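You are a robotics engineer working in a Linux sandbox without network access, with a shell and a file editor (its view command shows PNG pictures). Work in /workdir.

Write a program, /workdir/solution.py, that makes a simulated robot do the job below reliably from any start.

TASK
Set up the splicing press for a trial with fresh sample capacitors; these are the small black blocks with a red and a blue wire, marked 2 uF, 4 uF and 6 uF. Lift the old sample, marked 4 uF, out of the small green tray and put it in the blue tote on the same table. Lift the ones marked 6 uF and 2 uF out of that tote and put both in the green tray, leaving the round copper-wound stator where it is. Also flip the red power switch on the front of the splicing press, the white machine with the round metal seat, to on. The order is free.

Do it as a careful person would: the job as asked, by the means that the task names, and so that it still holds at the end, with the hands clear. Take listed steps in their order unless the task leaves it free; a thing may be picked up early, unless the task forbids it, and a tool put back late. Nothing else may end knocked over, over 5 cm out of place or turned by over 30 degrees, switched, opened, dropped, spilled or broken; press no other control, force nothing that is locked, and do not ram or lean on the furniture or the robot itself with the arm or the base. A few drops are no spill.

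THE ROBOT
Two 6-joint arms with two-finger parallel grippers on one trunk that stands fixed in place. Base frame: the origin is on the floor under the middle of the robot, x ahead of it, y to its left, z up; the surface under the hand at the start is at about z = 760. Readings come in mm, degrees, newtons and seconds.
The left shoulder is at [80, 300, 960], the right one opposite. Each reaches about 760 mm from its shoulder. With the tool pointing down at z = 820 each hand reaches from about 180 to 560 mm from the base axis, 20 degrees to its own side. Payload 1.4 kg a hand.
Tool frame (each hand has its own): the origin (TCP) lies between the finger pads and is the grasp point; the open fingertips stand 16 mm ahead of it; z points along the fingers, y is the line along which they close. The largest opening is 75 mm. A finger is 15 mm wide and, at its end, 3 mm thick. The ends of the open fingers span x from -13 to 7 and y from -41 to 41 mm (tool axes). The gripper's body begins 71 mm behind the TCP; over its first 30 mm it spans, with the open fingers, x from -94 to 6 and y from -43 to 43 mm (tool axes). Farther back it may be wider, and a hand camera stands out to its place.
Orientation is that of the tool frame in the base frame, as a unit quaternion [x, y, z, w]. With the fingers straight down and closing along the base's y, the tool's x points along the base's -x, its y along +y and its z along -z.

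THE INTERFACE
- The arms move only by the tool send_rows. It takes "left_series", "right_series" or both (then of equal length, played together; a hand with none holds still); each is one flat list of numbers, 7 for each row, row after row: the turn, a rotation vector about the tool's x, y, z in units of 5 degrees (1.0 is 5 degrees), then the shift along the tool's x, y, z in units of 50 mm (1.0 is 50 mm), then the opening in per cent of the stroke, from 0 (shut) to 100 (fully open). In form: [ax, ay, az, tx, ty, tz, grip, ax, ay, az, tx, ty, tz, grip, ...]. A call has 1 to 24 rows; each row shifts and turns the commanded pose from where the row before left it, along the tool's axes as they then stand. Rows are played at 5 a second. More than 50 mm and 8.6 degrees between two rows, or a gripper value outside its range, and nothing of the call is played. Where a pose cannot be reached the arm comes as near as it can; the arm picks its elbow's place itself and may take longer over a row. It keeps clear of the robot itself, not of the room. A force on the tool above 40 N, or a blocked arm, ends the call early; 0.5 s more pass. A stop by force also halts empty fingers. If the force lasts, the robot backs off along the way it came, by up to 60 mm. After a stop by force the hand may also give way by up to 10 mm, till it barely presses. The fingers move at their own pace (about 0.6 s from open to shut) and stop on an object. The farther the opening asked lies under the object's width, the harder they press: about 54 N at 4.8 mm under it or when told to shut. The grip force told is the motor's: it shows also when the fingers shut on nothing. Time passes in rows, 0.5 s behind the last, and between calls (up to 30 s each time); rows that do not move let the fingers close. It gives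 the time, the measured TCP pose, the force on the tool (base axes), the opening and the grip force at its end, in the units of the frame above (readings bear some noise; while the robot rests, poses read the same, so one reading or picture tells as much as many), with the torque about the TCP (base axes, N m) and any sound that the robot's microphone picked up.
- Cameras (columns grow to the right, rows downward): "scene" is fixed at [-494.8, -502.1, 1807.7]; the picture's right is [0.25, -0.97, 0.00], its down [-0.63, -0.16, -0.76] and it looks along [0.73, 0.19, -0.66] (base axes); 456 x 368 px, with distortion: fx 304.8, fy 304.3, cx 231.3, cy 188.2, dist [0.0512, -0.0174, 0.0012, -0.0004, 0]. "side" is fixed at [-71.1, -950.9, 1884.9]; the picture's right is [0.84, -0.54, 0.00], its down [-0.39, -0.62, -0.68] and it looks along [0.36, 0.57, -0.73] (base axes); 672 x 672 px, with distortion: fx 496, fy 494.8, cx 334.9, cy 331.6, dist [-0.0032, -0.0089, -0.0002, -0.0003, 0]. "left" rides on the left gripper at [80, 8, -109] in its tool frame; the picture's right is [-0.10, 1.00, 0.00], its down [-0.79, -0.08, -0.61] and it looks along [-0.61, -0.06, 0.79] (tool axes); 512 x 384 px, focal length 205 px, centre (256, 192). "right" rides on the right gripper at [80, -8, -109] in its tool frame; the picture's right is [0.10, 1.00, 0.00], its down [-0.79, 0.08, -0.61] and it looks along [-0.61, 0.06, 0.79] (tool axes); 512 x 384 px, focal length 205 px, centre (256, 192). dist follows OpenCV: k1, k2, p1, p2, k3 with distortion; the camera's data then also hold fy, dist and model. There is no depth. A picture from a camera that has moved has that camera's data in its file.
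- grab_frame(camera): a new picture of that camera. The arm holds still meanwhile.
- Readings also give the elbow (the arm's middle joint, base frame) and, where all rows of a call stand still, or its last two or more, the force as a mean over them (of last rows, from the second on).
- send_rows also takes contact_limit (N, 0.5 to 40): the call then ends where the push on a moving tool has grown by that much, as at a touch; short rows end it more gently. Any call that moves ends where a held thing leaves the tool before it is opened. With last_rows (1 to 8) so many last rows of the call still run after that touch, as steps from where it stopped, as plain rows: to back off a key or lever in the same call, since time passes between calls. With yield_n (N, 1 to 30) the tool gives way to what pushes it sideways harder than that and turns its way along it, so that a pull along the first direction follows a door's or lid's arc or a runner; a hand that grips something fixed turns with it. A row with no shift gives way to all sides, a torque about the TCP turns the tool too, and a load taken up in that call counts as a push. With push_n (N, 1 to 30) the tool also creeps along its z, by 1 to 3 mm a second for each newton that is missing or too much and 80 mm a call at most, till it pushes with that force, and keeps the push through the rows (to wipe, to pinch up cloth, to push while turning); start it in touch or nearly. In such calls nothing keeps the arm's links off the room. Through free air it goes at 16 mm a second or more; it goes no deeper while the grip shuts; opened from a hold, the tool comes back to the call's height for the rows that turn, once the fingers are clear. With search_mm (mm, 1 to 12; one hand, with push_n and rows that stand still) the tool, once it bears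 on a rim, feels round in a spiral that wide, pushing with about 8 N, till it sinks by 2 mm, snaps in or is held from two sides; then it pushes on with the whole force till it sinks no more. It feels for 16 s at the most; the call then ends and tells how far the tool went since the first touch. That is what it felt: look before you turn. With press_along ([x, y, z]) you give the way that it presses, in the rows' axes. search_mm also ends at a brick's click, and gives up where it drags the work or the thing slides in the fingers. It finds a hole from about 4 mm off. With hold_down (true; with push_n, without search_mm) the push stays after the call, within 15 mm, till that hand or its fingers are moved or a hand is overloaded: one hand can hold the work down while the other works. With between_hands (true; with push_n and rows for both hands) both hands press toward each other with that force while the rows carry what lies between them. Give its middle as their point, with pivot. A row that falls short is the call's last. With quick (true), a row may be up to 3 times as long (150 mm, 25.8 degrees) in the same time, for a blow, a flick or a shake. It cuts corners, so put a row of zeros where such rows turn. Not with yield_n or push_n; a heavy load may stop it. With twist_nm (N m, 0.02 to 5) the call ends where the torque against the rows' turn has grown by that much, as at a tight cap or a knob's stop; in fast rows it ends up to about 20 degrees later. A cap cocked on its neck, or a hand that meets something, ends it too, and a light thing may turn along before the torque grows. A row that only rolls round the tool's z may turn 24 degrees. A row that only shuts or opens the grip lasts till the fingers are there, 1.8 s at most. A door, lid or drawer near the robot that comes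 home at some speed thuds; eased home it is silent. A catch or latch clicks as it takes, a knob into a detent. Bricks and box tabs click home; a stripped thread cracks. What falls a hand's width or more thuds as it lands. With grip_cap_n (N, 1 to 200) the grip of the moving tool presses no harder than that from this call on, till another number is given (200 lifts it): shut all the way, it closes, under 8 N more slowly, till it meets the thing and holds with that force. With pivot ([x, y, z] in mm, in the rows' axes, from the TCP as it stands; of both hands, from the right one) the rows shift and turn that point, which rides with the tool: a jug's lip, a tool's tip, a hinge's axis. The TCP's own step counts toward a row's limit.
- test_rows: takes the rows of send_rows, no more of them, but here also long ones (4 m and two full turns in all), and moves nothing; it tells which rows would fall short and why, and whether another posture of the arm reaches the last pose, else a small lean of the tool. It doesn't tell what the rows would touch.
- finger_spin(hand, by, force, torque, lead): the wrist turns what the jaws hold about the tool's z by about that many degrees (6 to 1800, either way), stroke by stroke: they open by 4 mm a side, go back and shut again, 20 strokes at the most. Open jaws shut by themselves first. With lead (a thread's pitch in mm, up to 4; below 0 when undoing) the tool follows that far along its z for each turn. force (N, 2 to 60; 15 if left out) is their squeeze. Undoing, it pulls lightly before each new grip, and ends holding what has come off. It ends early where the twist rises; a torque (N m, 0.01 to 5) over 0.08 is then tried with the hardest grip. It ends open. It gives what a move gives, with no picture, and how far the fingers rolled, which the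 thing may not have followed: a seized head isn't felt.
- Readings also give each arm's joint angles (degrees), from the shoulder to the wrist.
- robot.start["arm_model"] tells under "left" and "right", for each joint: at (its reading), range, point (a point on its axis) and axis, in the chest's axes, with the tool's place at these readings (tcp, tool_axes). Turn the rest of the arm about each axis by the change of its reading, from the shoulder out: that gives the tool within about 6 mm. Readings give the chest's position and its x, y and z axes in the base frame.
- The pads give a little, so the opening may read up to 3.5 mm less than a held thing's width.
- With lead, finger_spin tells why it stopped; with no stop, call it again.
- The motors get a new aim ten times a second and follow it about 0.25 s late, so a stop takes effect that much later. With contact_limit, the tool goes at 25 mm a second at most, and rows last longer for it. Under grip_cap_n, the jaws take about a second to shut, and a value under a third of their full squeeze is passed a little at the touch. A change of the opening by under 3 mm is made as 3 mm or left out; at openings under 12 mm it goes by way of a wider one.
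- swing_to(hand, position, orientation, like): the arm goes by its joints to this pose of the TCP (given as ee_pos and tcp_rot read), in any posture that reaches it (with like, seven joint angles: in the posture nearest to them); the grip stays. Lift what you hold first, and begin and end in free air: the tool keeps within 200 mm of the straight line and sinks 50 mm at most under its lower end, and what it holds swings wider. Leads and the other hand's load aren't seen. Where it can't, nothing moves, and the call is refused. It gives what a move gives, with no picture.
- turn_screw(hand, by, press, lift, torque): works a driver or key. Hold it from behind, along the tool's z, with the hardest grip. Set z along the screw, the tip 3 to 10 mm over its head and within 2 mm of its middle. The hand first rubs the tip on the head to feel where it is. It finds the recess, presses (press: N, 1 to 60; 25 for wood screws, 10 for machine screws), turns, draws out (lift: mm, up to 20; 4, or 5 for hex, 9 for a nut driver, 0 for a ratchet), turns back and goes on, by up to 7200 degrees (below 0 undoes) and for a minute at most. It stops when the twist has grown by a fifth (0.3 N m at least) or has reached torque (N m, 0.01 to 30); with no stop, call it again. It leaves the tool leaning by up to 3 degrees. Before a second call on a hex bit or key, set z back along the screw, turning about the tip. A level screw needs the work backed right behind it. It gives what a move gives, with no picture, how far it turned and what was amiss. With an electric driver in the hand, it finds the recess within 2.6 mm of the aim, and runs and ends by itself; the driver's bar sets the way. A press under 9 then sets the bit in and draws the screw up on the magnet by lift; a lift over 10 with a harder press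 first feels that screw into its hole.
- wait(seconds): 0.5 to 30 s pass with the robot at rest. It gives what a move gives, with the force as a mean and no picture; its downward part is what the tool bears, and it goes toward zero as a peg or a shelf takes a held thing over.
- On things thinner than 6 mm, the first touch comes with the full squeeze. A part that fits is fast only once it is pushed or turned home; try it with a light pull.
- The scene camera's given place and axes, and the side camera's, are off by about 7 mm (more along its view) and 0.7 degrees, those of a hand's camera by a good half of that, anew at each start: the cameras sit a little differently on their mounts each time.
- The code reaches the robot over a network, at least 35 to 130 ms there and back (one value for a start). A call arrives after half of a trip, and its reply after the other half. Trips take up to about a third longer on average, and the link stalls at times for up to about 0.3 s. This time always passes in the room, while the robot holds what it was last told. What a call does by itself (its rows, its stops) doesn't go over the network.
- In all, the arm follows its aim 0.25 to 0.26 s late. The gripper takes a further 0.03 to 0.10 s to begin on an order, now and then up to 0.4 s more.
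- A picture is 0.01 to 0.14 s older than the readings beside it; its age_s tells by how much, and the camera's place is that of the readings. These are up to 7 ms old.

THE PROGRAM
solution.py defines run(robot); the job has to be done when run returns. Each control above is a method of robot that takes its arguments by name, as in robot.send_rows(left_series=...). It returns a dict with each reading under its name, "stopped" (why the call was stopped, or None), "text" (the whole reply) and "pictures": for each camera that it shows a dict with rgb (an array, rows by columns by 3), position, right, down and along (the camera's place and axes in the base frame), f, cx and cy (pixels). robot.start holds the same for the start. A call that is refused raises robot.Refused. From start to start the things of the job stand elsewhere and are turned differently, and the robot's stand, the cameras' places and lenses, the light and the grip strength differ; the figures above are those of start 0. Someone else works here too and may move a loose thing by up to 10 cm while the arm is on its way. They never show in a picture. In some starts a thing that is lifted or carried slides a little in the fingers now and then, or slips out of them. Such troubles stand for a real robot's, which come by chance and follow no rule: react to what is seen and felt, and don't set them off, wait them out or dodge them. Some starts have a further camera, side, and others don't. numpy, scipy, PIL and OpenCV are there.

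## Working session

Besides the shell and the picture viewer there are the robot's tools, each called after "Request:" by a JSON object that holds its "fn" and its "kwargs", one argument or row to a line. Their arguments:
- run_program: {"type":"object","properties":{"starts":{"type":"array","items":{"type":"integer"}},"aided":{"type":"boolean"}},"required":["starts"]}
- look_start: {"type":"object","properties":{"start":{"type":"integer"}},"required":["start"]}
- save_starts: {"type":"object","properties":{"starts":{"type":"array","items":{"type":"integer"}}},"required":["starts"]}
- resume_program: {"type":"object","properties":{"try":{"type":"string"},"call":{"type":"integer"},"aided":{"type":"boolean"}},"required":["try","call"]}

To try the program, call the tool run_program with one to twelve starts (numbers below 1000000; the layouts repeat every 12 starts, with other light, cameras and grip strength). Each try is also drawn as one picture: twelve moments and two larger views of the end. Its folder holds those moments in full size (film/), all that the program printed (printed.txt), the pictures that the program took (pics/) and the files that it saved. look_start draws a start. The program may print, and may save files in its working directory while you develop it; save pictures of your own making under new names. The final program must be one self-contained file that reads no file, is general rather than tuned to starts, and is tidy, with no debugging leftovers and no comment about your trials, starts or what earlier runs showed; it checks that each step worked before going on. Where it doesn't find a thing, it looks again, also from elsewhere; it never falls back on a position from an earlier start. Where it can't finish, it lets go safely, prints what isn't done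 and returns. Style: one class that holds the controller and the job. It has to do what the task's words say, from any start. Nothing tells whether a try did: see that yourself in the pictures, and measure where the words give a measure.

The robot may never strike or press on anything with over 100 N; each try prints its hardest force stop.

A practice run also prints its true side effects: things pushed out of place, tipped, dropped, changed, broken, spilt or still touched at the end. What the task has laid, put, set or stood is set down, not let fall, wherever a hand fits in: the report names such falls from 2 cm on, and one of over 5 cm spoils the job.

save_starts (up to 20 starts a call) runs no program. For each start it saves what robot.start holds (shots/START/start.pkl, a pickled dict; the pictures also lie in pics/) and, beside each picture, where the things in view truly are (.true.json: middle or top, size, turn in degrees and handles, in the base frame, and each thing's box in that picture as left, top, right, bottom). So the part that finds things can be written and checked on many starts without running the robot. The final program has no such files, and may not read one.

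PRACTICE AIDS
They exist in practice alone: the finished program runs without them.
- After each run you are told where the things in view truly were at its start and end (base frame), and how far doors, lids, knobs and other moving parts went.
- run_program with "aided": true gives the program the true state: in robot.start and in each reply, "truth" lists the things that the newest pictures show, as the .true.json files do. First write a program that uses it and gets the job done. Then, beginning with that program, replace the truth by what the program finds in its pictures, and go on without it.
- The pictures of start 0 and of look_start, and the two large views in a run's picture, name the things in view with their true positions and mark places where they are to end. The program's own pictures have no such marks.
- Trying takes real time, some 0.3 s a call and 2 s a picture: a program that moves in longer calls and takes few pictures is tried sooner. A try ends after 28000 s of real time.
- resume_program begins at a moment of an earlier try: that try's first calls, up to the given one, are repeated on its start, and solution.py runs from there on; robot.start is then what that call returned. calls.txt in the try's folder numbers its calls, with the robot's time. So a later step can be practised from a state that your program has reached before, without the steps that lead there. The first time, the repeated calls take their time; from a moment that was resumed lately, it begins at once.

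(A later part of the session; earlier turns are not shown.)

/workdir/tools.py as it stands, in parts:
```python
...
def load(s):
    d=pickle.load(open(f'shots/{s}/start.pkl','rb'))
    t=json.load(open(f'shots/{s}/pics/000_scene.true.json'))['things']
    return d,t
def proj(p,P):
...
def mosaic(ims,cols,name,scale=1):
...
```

View /workdir/v/a.png

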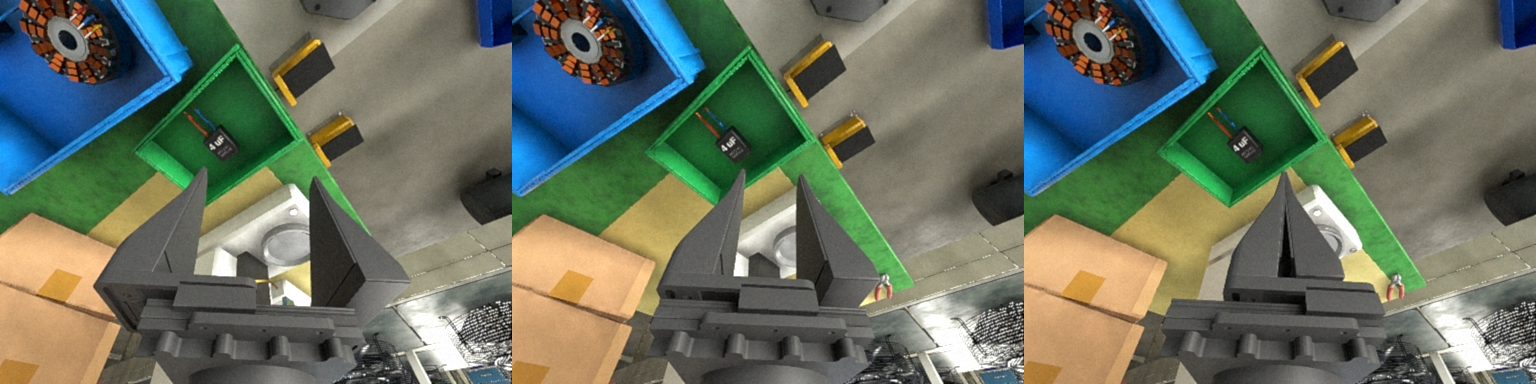

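```bash
cd /workdir; cat > kin.py <<'E'
import numpy as np
from scipy.spatial.transform import Rotation as Rot

class Arm:
    def __init__(self, robot):
        self.robot = robot
        self.state = dict(robot.start)
        self.links = {h: self.read_links(h) for h in ("left", "right")}
        self.aim = {h: self.pose(h) for h in self.links}
        self.grip = {h: 100.0 for h in self.links}

    def read_links(self, hand):
        m = self.robot.start["arm_model"][hand]
        pt = np.array(m["point"]) + self.robot.start["chest position"]
        tcp = np.array(m["tcp"]) + self.robot.start["chest position"]
        tool = np.array(m["tool_axes"])
        fore = pt[4] - pt[3]
        wrist = (pt[5] - pt[4]) @ np.cross(m["axis"][4], m["axis"][5])
        return dict(base=pt[0][:2], out=np.linalg.norm((pt[1] - pt[0])[:2]), z=pt[1][2],
                    upper=np.linalg.norm(pt[3] - pt[1]), fore=np.linalg.norm(fore),
                    bend=m["at"][1] + m["at"][3] - np.degrees(np.arccos(fore[2] / np.linalg.norm(fore))),
                    wrist=abs(wrist),
                    tcp=np.array([(tcp - pt[6]) @ tool[0], 0.0, (tcp - pt[5]) @ tool[2]]),
                    range=np.array(m["range"])[[0, 1, 3, 4, 5, 6]], sign=m["axis"][0][2])

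    def pose(self, hand):
        return np.array(self.state[hand + "_ee_pos"], float), Rot.from_quat(self.state[hand + "_tcp_rot"]).as_matrix()

    def ik(self, hand, p, R):
        k = self.links[hand]
        w = p - R @ k["tcp"]
        d = w[:2] - k["base"]
        az = np.arctan2(d[1], d[0])
        out = np.array([np.cos(az), np.sin(az), 0.0])
        M = np.array([out, [-out[1], out[0], 0.0], [0, 0, 1.0]]) @ R
        pitch = np.arctan2(M[0, 2], M[2, 2]) % (2 * np.pi)
        lean = -np.arcsin(np.clip(M[1, 2], -1, 1))
        roll = np.arctan2(M[1, 0], M[1, 1])
        r = np.hypot(*d) - k["wrist"] * np.sin(pitch) - k["out"]
        z = w[2] - k["wrist"] * np.cos(pitch) - k["z"]
        c = (r * r + z * z - k["upper"] ** 2 - k["fore"] ** 2) / (2 * k["upper"] * k["fore"])
        bend = np.arccos(np.clip(c, -1, 1))
        sh = np.arctan2(r, z) - np.arctan2(k["fore"] * np.sin(bend), k["upper"] + k["fore"] * np.cos(bend))
        q = np.degrees([k["sign"] * az, sh, bend, pitch - sh - bend, k["sign"] * lean, k["sign"] * roll])
        q += [0, 0, k["bend"], -k["bend"], 90, 0]
        margin = min((q - k["range"][:, 0]).min(), (k["range"][:, 1] - q).min(), np.degrees(bend) - 15)
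        return q, margin, np.degrees([az, pitch, lean, roll])

    def path(self, hand, a, b, step, turn=6.0):
        k = self.links[hand]
        ends = []
        for p, R in (a, b):
            w = p - R @ k["tcp"]
            ends.append(np.r_[self.ik(hand, p, R)[2], np.hypot(*(w[:2] - k["base"])), p[2]])
        def at(s):
            v = ends[0] + s * (ends[1] - ends[0])
            R = Rot.from_euler("z", v[0], degrees=True).as_matrix() @ Rot.from_euler("YXZ", v[1:4], degrees=True).as_matrix()
            az = np.radians(v[0])
            p = np.r_[k["base"] + v[4] * np.array([np.cos(az), np.sin(az)]), 0] + R @ k["tcp"]
            p[2] = v[5]
            return p, R
        probe = [at(s) for s in np.linspace(0, 1, 9)]
        n = max(max(np.linalg.norm(u[0] - v[0]) / step, np.degrees(Rot.from_matrix(u[1].T @ v[1]).magnitude()) / turn) for u, v in zip(probe, probe[1:]))
        n = max(1, int(np.ceil(8 * n)))
        return [at((i + 1) / n) for i in range(n)]

    def line(self, a, b, step, turn=6.0):
        rv = Rot.from_matrix(a[1].T @ b[1]).as_rotvec()
        n = max(1, int(np.ceil(max(np.linalg.norm(b[0] - a[0]) / step, np.degrees(np.linalg.norm(rv)) / turn))))
        return [(a[0] + (b[0] - a[0]) * (i + 1) / n, a[1] @ Rot.from_rotvec(rv * (i + 1) / n).as_matrix()) for i in range(n)]

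    def play(self, hand, poses, **kw):
        for i in range(0, len(poses), 24):
            rows = []
            p0, R0 = self.aim[hand]
            for p, R in poses[i:i + 24]:
                rows += list(Rot.from_matrix(R0.T @ R).as_rotvec(degrees=True) / 5) + list(R0.T @ (p - p0) / 50) + [self.grip[hand]]
                p0, R0 = p, R
            r = self.robot.send_rows(**{hand + "_series": [float(v) for v in rows]}, **kw)
            self.state.update(r)
            self.aim[hand] = (p0, R0)
            if r["stopped"]:
                print("stopped", r["stopped"])
                self.aim[hand] = self.pose(hand)
                return False
        return True

    def polar(self, hand, az, r, z, pitch=180, lean=0, roll=0):
        k = self.links[hand]
        R = Rot.from_euler("z", az, degrees=True).as_matrix() @ Rot.from_euler("YXZ", [pitch, lean, roll], degrees=True).as_matrix()
        a = np.radians(az)
        p = np.r_[k["base"] + r * np.array([np.cos(a), np.sin(a)]), 0] + R @ k["tcp"]
        p[2] = z
        return p, R
E
python3 - <<'E'
from tools import *
from kin import *
class Fake: pass
for s in (0,2,9):
    f=Fake(); f.start,t=load(s); a=Arm(f)
    for h in ('left','right'):
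        print(a.links[h]) if s==0 else 0
        print(a.ik(h,*a.pose(h))[0].round(1), f.start[h+'_joint angles'])
for pitch in (195,180,165,150):
  print('pitch',pitch)
  for z in (783,850,920,960,1000,1040,1080,1120):
    print(z,[int(a.ik('right',*a.polar('right',0,r,z,pitch))[1]) for r in range(100,620,40)])
print(list(range(100,620,40)))
E
```

```text
{'base': array([ 60.1, 300.1]), 'out': np.float64(20.00024999843751), 'z': np.float64(960.1), 'upper': np.float64(264.0356225966488), 'fore': np.float64(252.2385775411842), 'bend': np.float64(13.744404371693122), 'wrist': np.float64(73.969784688), 'tcp': array([ 44.00378,   0.     , 166.27416]), 'range': array([[-148.,  173.],
       [ -88.,  118.],
       [   2.,  175.],
       [ -88.,   88.],
       [   2.,  178.],
       [-118.,  118.]]), 'sign': -1.0}
[ 0.3 26.6 93.3 60.1 90.3 -0.2] [0.2, 26.6, 0.0, 93.2, 60.2, 90.3, -0.2]
{'base': array([  60.1, -299.9]), 'out': np.float64(20.00024999843751), 'z': np.float64(960.1), 'upper': np.float64(263.9934279485003), 'fore': np.float64(252.24204645538381), 'bend': np.float64(13.759040354763528), 'wrist': np.float64(73.91662706000018), 'tcp': array([ 43.97183,   0.     , 166.36166]), 'range': array([[-148.,  173.],
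       [ -88.,  118.],
       [   2.,  175.],
       [ -88.,   88.],
       [   2.,  178.],
       [-118.,  118.]]), 'sign': 1.0}
[ 0.2 26.8 93.3 59.7 89.7 -0.3] [0.3, 26.8, 0.0, 93.2, 59.8, 89.7, -0.3]
[-0.  26.6 93.2 60.  90.3 -0.2] [0.0, 26.6, 0.0, 93.2, 60.0, 90.3, -0.2]
[-62.1  24.6  97.2  58.6  90.5 -62. ] [-62.0, 24.6, 0.0, 97.2, 58.6, 90.5, -61.9]
[ 0.2 26.6 93.2 59.7 90.5 -0.3] [0.3, 26.7, 0.0, 93.1, 59.8, 90.5, -0.2]
[-58.9   6.2 120.7  53.4  89.9 -58.8] [-58.9, 6.2, 0.0, 120.8, 53.4, 89.9, -58.8]
pitch 195
783 [5, 13, 23, 32, 42, 44, 39, 33, 27, 18, 6, -15, -15]
850 [14, 21, 29, 34, 32, 29, 26, 21, 15, 7, -7, -15, -15]
920 [5, 10, 14, 15, 15, 14, 11, 7, 1, -7, -23, -21, -20]
960 [-4, 0, 4, 6, 6, 5, 3, 0, -7, -19, -27, -25, -24]
1000 [-13, -8, -4, -2, -2, -3, -5, -10, -17, -32, -30, -29, -27]
1040 [-21, -16, -13, -11, -11, -12, -15, -20, -36, -36, -34, -32, -30]
1080 [-29, -25, -22, -21, -21, -22, -26, -35, -42, -39, -37, -35, -33]
1120 [-37, -33, -31, -30, -31, -34, -42, -48, -45, -42, -40, -38, -36]
pitch 180
783 [3, 11, 20, 29, 38, 48, 53, 48, 42, 34, 25, -15, -15]
850 [15, 21, 28, 36, 43, 41, 39, 35, 30, 23, 12, -15, -15]
920 [11, 18, 22, 25, 26, 25, 23, 20, 15, 8, -15, -15, -15]
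960 [3, 9, 13, 16, 17, 16, 15, 11, 6, -2, -15, -15, -15]
1000 [-4, 0, 4, 6, 8, 7, 5, 2, -3, -20, -18, -16, -15]
1040 [-12, -7, -4, -2, -1, -1, -3, -8, -19, -24, -21, -19, -18]
1080 [-20, -15, -12, -11, -10, -11, -15, -23, -30, -27, -25, -22, -20]
1120 [-28, -24, -22, -21, -21, -23, -32, -36, -33, -30, -28, -25, -23]
pitch 165
783 [1, 8, 16, 25, 34, 44, 54, 64, 59, 53, 36, 8, -15]
850 [14, 18, 25, 32, 41, 50, 54, 51, 47, 41, 28, -15, -15]
920 [22, 29, 35, 38, 40, 40, 39, 36, 32, 26, 10, -15, -15]
960 [14, 20, 25, 29, 31, 31, 30, 27, 23, 16, -15, -15, -15]
1000 [6, 12, 17, 20, 21, 22, 21, 18, 13, 3, -15, -15, -15]
1040 [0, 4, 8, 11, 12, 13, 11, 8, 1, -15, -15, -15, -15]
1080 [-7, -3, 0, 2, 3, 3, 0, -4, -16, -15, -15, -15, -15]
1120 [-15, -11, -8, -7, -6, -8, -13, -23, -19, -17, -15, -15, -15]
pitch 150
783 [-3, 3, 11, 19, 29, 38, 49, 59, 71, 61, 45, 24, -15]
850 [9, 13, 20, 27, 35, 44, 54, 64, 66, 55, 39, 15, -15]
920 [25, 28, 33, 39, 46, 54, 58, 55, 52, 45, 26, -15, -15]
960 [28, 35, 41, 46, 48, 49, 49, 47, 43, 36, 14, -15, -15]
1000 [20, 27, 33, 36, 39, 40, 39, 38, 34, 24, -15, -15, -15]
1040 [14, 19, 24, 28, 30, 31, 30, 28, 24, 4, -15, -15, -15]
1080 [7, 12, 16, 19, 21, 21, 20, 17, 9, -15, -15, -15, -15]
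1120 [0, 4, 7, 10, 11, 11, 9, 2, -15, -15, -15, -15, -15]
[100, 140, 180, 220, 260, 300, 340, 380, 420, 460, 500, 540, 580]
```

```bash
cd /workdir; cat kin.py > solution.py; cat >> solution.py <<'E'

import pickle
def run(robot):
    a=Arm(robot); log=[]
    def shot(h,tag):
        r=robot.grab_frame(camera=h)
        log.append(dict(tag=tag,hand=h,pic=r['pictures'][h],state={k:v for k,v in a.state.items() if k not in('pictures','text')},aim=a.aim[h]))
    def go(h,*args):
        t=a.polar(h,*args)
        assert a.ik(h,*t)[1]>0,(args,a.ik(h,*t))
        a.play(h,a.path(h,a.aim[h],t,30)+[t]); shot(h,args)
    h='right'
    p,R=a.aim[h]; a.grip[h]=0
    a.play(h,a.line(a.aim[h],(p+[0,0,70],R),25))
    for args in [(-10,260,1000),(-35,260,1000),(-60,260,1000),(-85,260,1000),(-60,260,1060,165),(-35,260,1060,165),(-10,260,1060,165),
                 (-25,380,985),(-50,380,985),(-70,380,985),(-50,380,960,180,0,60),(-50,380,960,180,0,105),(-50,380,960,180,0,-60),(-50,380,960,180,0,-105),(-50,460,940,165,0,-90),(-50,460,940,165,0,0),(-50,460,940,165,0,90),(-50,300,930),(-50,200,930),(-10,330,930)]:
        go(h,*args)
    h='left'; a.grip[h]=0
    for args in [(-30,250,1295,105),(-30,330,1295,105),(-22,400,1295,105,-20),(-22,400,1295,105,20)]:
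        go(h,*args)
    pickle.dump((robot.start,log),open('log.pkl','wb'))
E
```

```text
(no output)
```

Request:
{"fn": "run_program", "kwargs": {
  "starts": [0,1,8,11],
  "aided": true
}}

```text
start 0: the program crashed; ended at 59 s after 46 calls; force stops 0; side effects: none; picture: runs/003_start0/film.png
truly, at the start (base frame, mm): box capacitor middle [447.0, -369.0, 777.0], turned 135.0 degrees; blue tote top [275.0, -622.0, 764.0], turned 35.0 degrees; box capacitor middle [332.0, -611.0, 777.0], turned 29.0 degrees; green pass tray top [454.0, -355.0, 764.0], turned 135.0 degrees; box capacitor middle [199.0, -703.0, 777.0], turned 32.0 degrees; splicing press power switch middle [663.0, -76.0, 1238.0], turned to -0.0 degrees (shut 0.0, open 50.0); green pass tray middle [454.0, -355.0, 785.0], turned 135.0 degrees; unspliced stator middle [345.0, -512.0, 792.0], turned 35.0 degrees; crimping ram middle [674.0, -222.0, 1001.0], slid to -0.0 (shut 0.0, open 45.0); tote middle [275.0, -622.0, 815.0], turned 35.0 degrees; zero button middle [573.0, -177.0, 1245.0], slid to -0.0 (shut 0.0, open 4.0)
truly, at the end (base frame, mm): box capacitor middle [447.0, -369.0, 777.0], turned 135.0 degrees; blue tote top [275.0, -622.0, 764.0], turned 35.0 degrees; box capacitor middle [332.0, -611.0, 777.0], turned 29.0 degrees; green pass tray top [454.0, -355.0, 764.0], turned 135.0 degrees; box capacitor middle [199.0, -703.0, 777.0], turned 32.0 degrees; splicing press power switch middle [663.0, -76.0, 1238.0], turned to -0.0 degrees (shut 0.0, open 50.0); green pass tray middle [454.0, -355.0, 785.0], turned 135.0 degrees; unspliced stator middle [345.0, -512.0, 792.0], turned 35.0 degrees; splice button middle [623.0, -128.0, 1245.0],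 slid to -0.0 (shut 0.0, open 4.0); zero button middle [573.0, -177.0, 1245.0], slid to -0.0 (shut 0.0, open 4.0); tote middle [275.0, -622.0, 815.0], turned 35.0 degrees; crimping ram middle [674.0, -222.0, 1001.0], slid to -0.0 (shut 0.0, open 45.0)
truly, parts that move: splicing press power switch turns from 0 (shut) to 50 (open) degrees: -0 at the start, -0 to -0 on the way, -0 at the end; crimping ram slides from 0 (shut) to 45 (open) mm: -0 at the start, -0 to -0 on the way, -0 at the end; zero button slides from 0 (shut) to 4 (open) mm: -0 at the start, -0 to -0 on the way, -0 at the end; splice button slides from 0 (shut) to 4 (open) mm: -0 at the start, -0 to -0 on the way, -0 at the end
Traceback (most recent call last):
  File "solution.py", line 114, in run
    go(h,*args)
    ~~^^^^^^^^^
  File "solution.py", line 104, in go
    assert a.ik(h,*t)[1]>0,(args,a.ik(h,*t))
           ^^^^^^^^^^^^^^^
AssertionError: ((-22, 400, 1295, 105, -20), (array([2.20000000e+01, 3.52252723e+01, 1.37444044e+01, 5.60303233e+01,
       1.10000000e+02, 7.75322055e-16]), np.float64(-15.0), array([-2.20000000e+01,  1.05000000e+02, -2.00000000e+01, -7.75322055e-16])))

start 1: the program crashed; ended at 60 s after 46 calls; force stops 0; side effects: none; picture: runs/003_start1/film.png
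truly, at the start (base frame, mm): box capacitor middle [564.0, -487.0, 777.0], turned 135.0 degrees; blue tote top [338.0, -602.0, 764.0], turned -40.0 degrees; box capacitor middle [363.0, -655.0, 777.0], turned -46.0 degrees; green pass tray top [571.0, -473.0, 764.0], turned 135.0 degrees; box capacitor middle [239.0, -551.0, 777.0], turned -43.0 degrees; splicing press power switch middle [663.0, -76.0, 1238.0], turned to -0.0 degrees (shut 0.0, open 50.0); green pass tray middle [571.0, -473.0, 785.0], turned 135.0 degrees; crimping ram middle [674.0, -222.0, 1001.0], slid to -0.0 (shut 0.0, open 45.0); tote middle [338.0, -602.0, 815.0], turned -40.0 degrees; unspliced stator middle [462.0, -641.0, 792.0], turned -40.0 degrees; zero button middle [573.0, -177.0, 1245.0], slid to -0.0 (shut 0.0, open 4.0)
truly, at the end (base frame, mm): box capacitor middle [564.0, -487.0, 777.0], turned 135.0 degrees; blue tote top [338.0, -602.0, 764.0], turned -40.0 degrees; box capacitor middle [363.0, -655.0, 777.0], turned -46.0 degrees; green pass tray top [571.0, -473.0, 764.0], turned 135.0 degrees; box capacitor middle [239.0, -551.0, 777.0], turned -43.0 degrees; splicing press power switch middle [663.0, -76.0, 1238.0], turned to -0.0 degrees (shut 0.0, open 50.0); splice button middle [623.0, -128.0, 1245.0], slid to -0.0 (shut 0.0, open 4.0); zero button middle [573.0, -177.0, 1245.0], slid to -0.0 (shut 0.0, open 4.0); tote middle [338.0, -602.0, 815.0], turned -40.0 degrees; green pass tray middle [571.0, -473.0, 785.0], turned 135.0 degrees; unspliced stator middle [462.0, -641.0, 792.0], turned -40.0 degrees; crimping ram middle [674.0, -222.0, 1001.0], slid to -0.0 (shut 0.0, open 45.0)
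truly, parts that move: splicing press power switch turns from 0 (shut) to 50 (open) degrees: -0 at the start, -0 to -0 on the way, -0 at the end; crimping ram slides from 0 (shut) to 45 (open) mm: -0 at the start, -0 to -0 on the way, -0 at the end; zero button slides from 0 (shut) to 4 (open) mm: -0 at the start, -0 to -0 on the way, -0 at the end; splice button slides from 0 (shut) to 4 (open) mm: -0 at the start, -0 to -0 on the way, -0 at the end
Traceback (most recent call last):
  File "solution.py", line 114, in run
    go(h,*args)
    ~~^^^^^^^^^
  File "solution.py", line 104, in go
    assert a.ik(h,*t)[1]>0,(args,a.ik(h,*t))
           ^^^^^^^^^^^^^^^
AssertionError: ((-22, 400, 1295, 105, -20), (array([2.20000000e+01, 3.52105097e+01, 1.37624680e+01, 5.60270223e+01,
       1.10000000e+02, 7.75322055e-16]), np.float64(-15.0), array([-2.20000000e+01,  1.05000000e+02, -2.00000000e+01, -7.75322055e-16])))

start 8: the program crashed; ended at 57 s after 46 calls; force stops 0; side effects: none; picture: runs/003_start8/film.png
truly, at the start (base frame, mm): box capacitor middle [538.0, -391.0, 777.0], turned 135.0 degrees; blue tote top [326.0, -586.0, 764.0], turned -141.0 degrees; box capacitor middle [270.0, -600.0, 777.0], turned -147.0 degrees; green pass tray top [546.0, -376.0, 764.0], turned 135.0 degrees; box capacitor middle [396.0, -500.0, 777.0], turned -144.0 degrees; splicing press power switch middle [628.0, 30.0, 1238.0], turned to -0.0 degrees (shut 0.0, open 50.0); unspliced stator middle [264.0, -700.0, 792.0], turned -141.0 degrees; tote middle [326.0, -586.0, 815.0], turned -141.0 degrees; green pass tray middle [546.0, -376.0, 785.0], turned 135.0 degrees
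truly, at the end (base frame, mm): box capacitor middle [538.0, -391.0, 777.0], turned 135.0 degrees; blue tote top [326.0, -586.0, 764.0], turned -141.0 degrees; box capacitor middle [270.0, -600.0, 777.0], turned -147.0 degrees; green pass tray top [546.0, -376.0, 764.0], turned 135.0 degrees; box capacitor middle [396.0, -500.0, 777.0], turned -144.0 degrees; splicing press power switch middle [628.0, 30.0, 1238.0], turned to -0.0 degrees (shut 0.0, open 50.0); splice button middle [587.0, -22.0, 1245.0], slid to -0.0 (shut 0.0, open 4.0); zero button middle [538.0, -71.0, 1245.0], slid to -0.0 (shut 0.0, open 4.0); green pass tray middle [546.0, -376.0, 785.0], turned 135.0 degrees; tote middle [326.0, -586.0, 815.0], turned -141.0 degrees; crimping ram middle [639.0, -116.0, 1001.0], slid to -0.0 (shut 0.0, open 45.0); unspliced stator middle [264.0, -700.0, 792.0], turned -141.0 degrees
truly, parts that move: splicing press power switch turns from 0 (shut) to 50 (open) degrees: -0 at the start, -0 to -0 on the way, -0 at the end; crimping ram slides from 0 (shut) to 45 (open) mm: -0 at the start, -0 to -0 on the way, -0 at the end; zero button slides from 0 (shut) to 4 (open) mm: -0 at the start, -0 to -0 on the way, -0 at the end; splice button slides from 0 (shut) to 4 (open) mm: -0 at the start, -0 to -0 on the way, -0 at the end
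Traceback (most recent call last):
  File "solution.py", line 114, in run
    go(h,*args)
    ~~^^^^^^^^^
  File "solution.py", line 104, in go
    assert a.ik(h,*t)[1]>0,(args,a.ik(h,*t))
           ^^^^^^^^^^^^^^^
AssertionError: ((-22, 400, 1295, 105, -20), (array([2.20000000e+01, 3.52103159e+01, 1.37579111e+01, 5.60317730e+01,
       1.10000000e+02, 1.62149095e-15]), np.float64(-15.0), array([-2.20000000e+01,  1.05000000e+02, -2.00000000e+01, -1.62149095e-15])))

start 11: the program crashed; ended at 58 s after 46 calls; force stops 0; side effects: none; picture: runs/003_start11/film.png
truly, at the start (base frame, mm): box capacitor middle [570.0, -422.0, 777.0], turned 135.0 degrees; blue tote top [408.0, -648.0, 764.0], turned 135.0 degrees; box capacitor middle [388.0, -594.0, 777.0], turned 129.0 degrees; green pass tray top [577.0, -408.0, 764.0], turned 135.0 degrees; box capacitor middle [502.0, -708.0, 777.0], turned 132.0 degrees; splicing press power switch middle [663.0, -5.0, 1238.0], turned to -0.0 degrees (shut 0.0, open 50.0); unspliced stator middle [288.0, -599.0, 792.0], turned 135.0 degrees; tote middle [408.0, -648.0, 815.0], turned 135.0 degrees
truly, at the end (base frame, mm): box capacitor middle [570.0, -422.0, 777.0], turned 135.0 degrees; blue tote top [408.0, -648.0, 764.0], turned 135.0 degrees; box capacitor middle [388.0, -594.0, 777.0], turned 129.0 degrees; green pass tray top [577.0, -408.0, 764.0], turned 135.0 degrees; box capacitor middle [502.0, -708.0, 777.0], turned 132.0 degrees; splicing press power switch middle [663.0, -5.0, 1238.0], turned to -0.0 degrees (shut 0.0, open 50.0); splice button middle [623.0, -57.0, 1245.0], slid to -0.0 (shut 0.0, open 4.0); zero button middle [573.0, -107.0, 1245.0], slid to -0.0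 (shut 0.0, open 4.0); green pass tray middle [577.0, -408.0, 785.0], turned 135.0 degrees; unspliced stator middle [288.0, -599.0, 792.0], turned 135.0 degrees; tote middle [408.0, -648.0, 815.0], turned 135.0 degrees; crimping ram middle [674.0, -151.0, 1001.0], slid to -0.0 (shut 0.0, open 45.0)
truly, parts that move: splicing press power switch turns from 0 (shut) to 50 (open) degrees: -0 at the start, -0 to -0 on the way, -0 at the end; crimping ram slides from 0 (shut) to 45 (open) mm: -0 at the start, -0 to -0 on the way, -0 at the end; zero button slides from 0 (shut) to 4 (open) mm: -0 at the start, -0 to -0 on the way, -0 at the end; splice button slides from 0 (shut) to 4 (open) mm: -0 at the start, -0 to -0 on the way, -0 at the end
Traceback (most recent call last):
  File "solution.py", line 114, in run
    go(h,*args)
    ~~^^^^^^^^^
  File "solution.py", line 104, in go
    assert a.ik(h,*t)[1]>0,(args,a.ik(h,*t))
           ^^^^^^^^^^^^^^^
AssertionError: ((-22, 400, 1295, 105, -20), (array([2.20000000e+01, 3.52050543e+01, 1.37644317e+01, 5.60305140e+01,
       1.10000000e+02, 1.62149095e-15]), np.float64(-15.0), array([-2.20000000e+01,  1.05000000e+02, -2.00000000e+01, -1.62149095e-15])))
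```

```bash
cd /workdir; cat >> tools.py <<'E'
import glob
def pics(run,cam=None):
    out=[]
    for f in sorted(glob.glob(f'runs/{run}/pics/*.png')):
        c=f[:-4].split('_')[-1]
        if cam and c!=cam: continue
        p=json.load(open(f[:-4]+'.json')); p={k:(np.array(v) if isinstance(v,list) else v) for k,v in p.items()}
        p['rgb']=np.array(Image.open(f).convert('RGB')); p['name']=os.path.basename(f)[:-4]; p['camera']=c
        out.append(p)
    return out
E
python3 - <<'E'
from tools import *
P=pics('003_start11')
print([p['name'] for p in P])
P=P[4:]
mosaic([P[i]['rgb'] for i in (0,1,2,5,7,8,11,14,15,19,20,21)],4,'v/a.png')
E
```

```text
['000_left', '000_right', '000_scene', '000_side', '003_right', '006_right', '008_right', '010_right', '013_right', '015_right', '017_right', '020_right', '022_right', '024_right', '027_right', '029_right', '033_right', '035_right', '038_right', '040_right', '043_right', '045_right', '048_right', '050_right', '053_left', '055_left']
```

View /workdir/v/a.png

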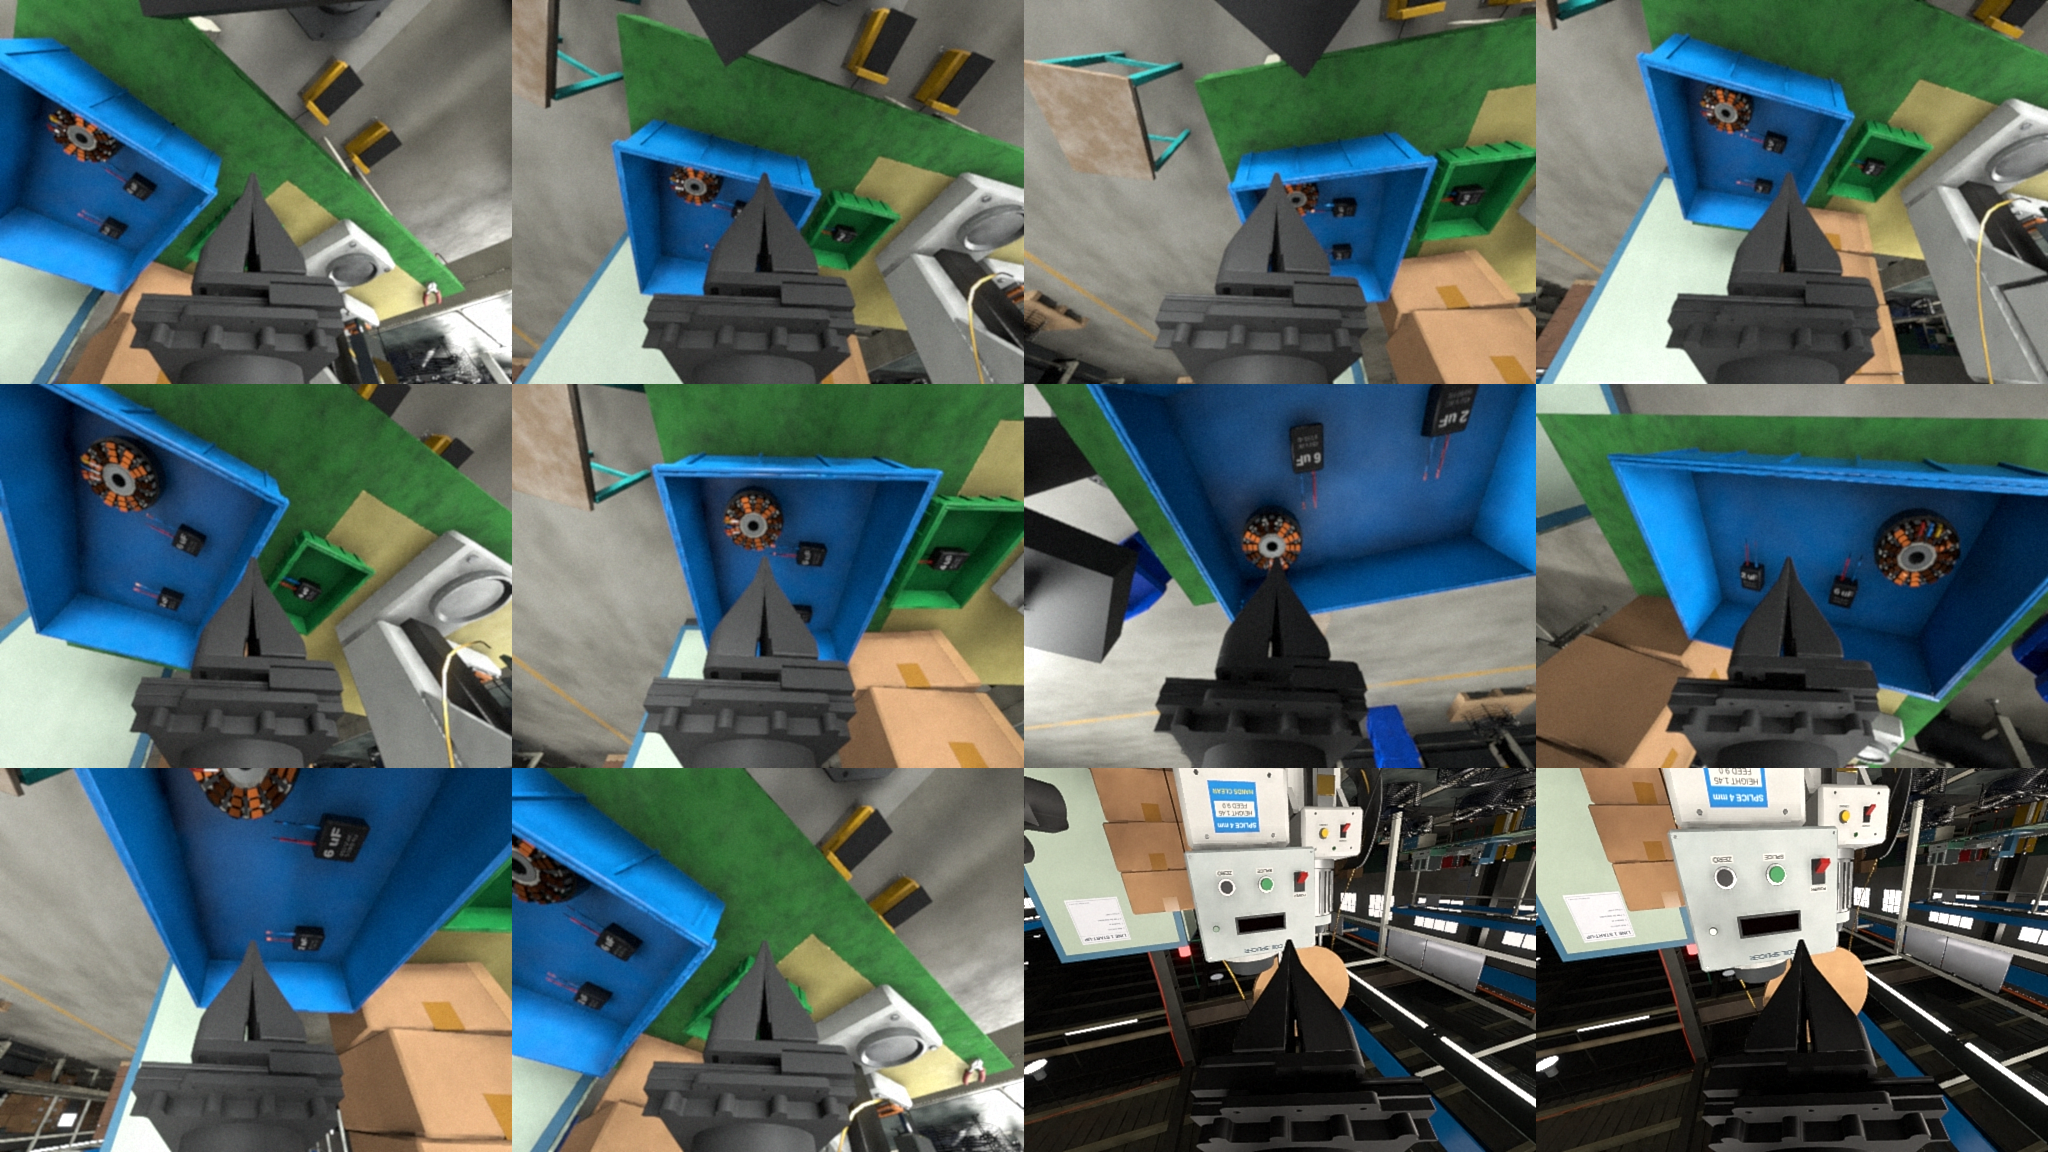

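```bash
cd /workdir; cat >> tools.py <<'E'
def boxpts(c,size,yaw):
    a=np.radians(yaw);R=np.array([[np.cos(a),-np.sin(a),0],[np.sin(a),np.cos(a),0],[0,0,1]])
    return np.array([[x,y,z] for z in(-1,1) for x,y in((-1,-1),(1,-1),(1,1),(-1,1))])*np.array(size)/2@R.T+c
def drawbox(im,p,P,col=(255,255,0)):
    for i,j in [(0,1),(1,2),(2,3),(3,0),(4,5),(5,6),(6,7),(7,4),(0,4),(1,5),(2,6),(3,7)]:
        Q=P[i]+np.linspace(0,1,60)[:,None]*(P[j]-P[i])
        Q=Q[(Q-p['position'])@p['along']>20]
        if len(Q)==0: continue
        for u,v in proj(p,Q):
            if 0<=u<im.shape[1] and 0<=v<im.shape[0]: im[int(v),int(u)]=col
E
python3 - <<'E'
from tools import *
ims=[];hs=[]
for s,i in ((0,5),(1,7),(8,7),(11,7)):
    d,t=load(s); p=pics(f'003_start{s}')[4+i]; im=p['rgb'].copy()
    for x in t:
        if 'centre' in x and 'size' in x: drawbox(im,p,boxpts(x['centre'],x['size'],x['yaw']))
    ims.append(im)
    h=cv2.cvtColor(cv2.GaussianBlur(p['rgb'].astype(np.float32),(0,0),1),cv2.COLOR_RGB2HSV)
    c=cv2.applyColorMap(np.clip((h[...,0]-90)*255/70,0,255).astype(np.uint8),cv2.COLORMAP_TURBO)[...,::-1].copy(); c[h[...,1]<0.35]=0
    hs.append(c)
mosaic(ims+hs,4,'v/a.png')
E
```

```text
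(no output)
```

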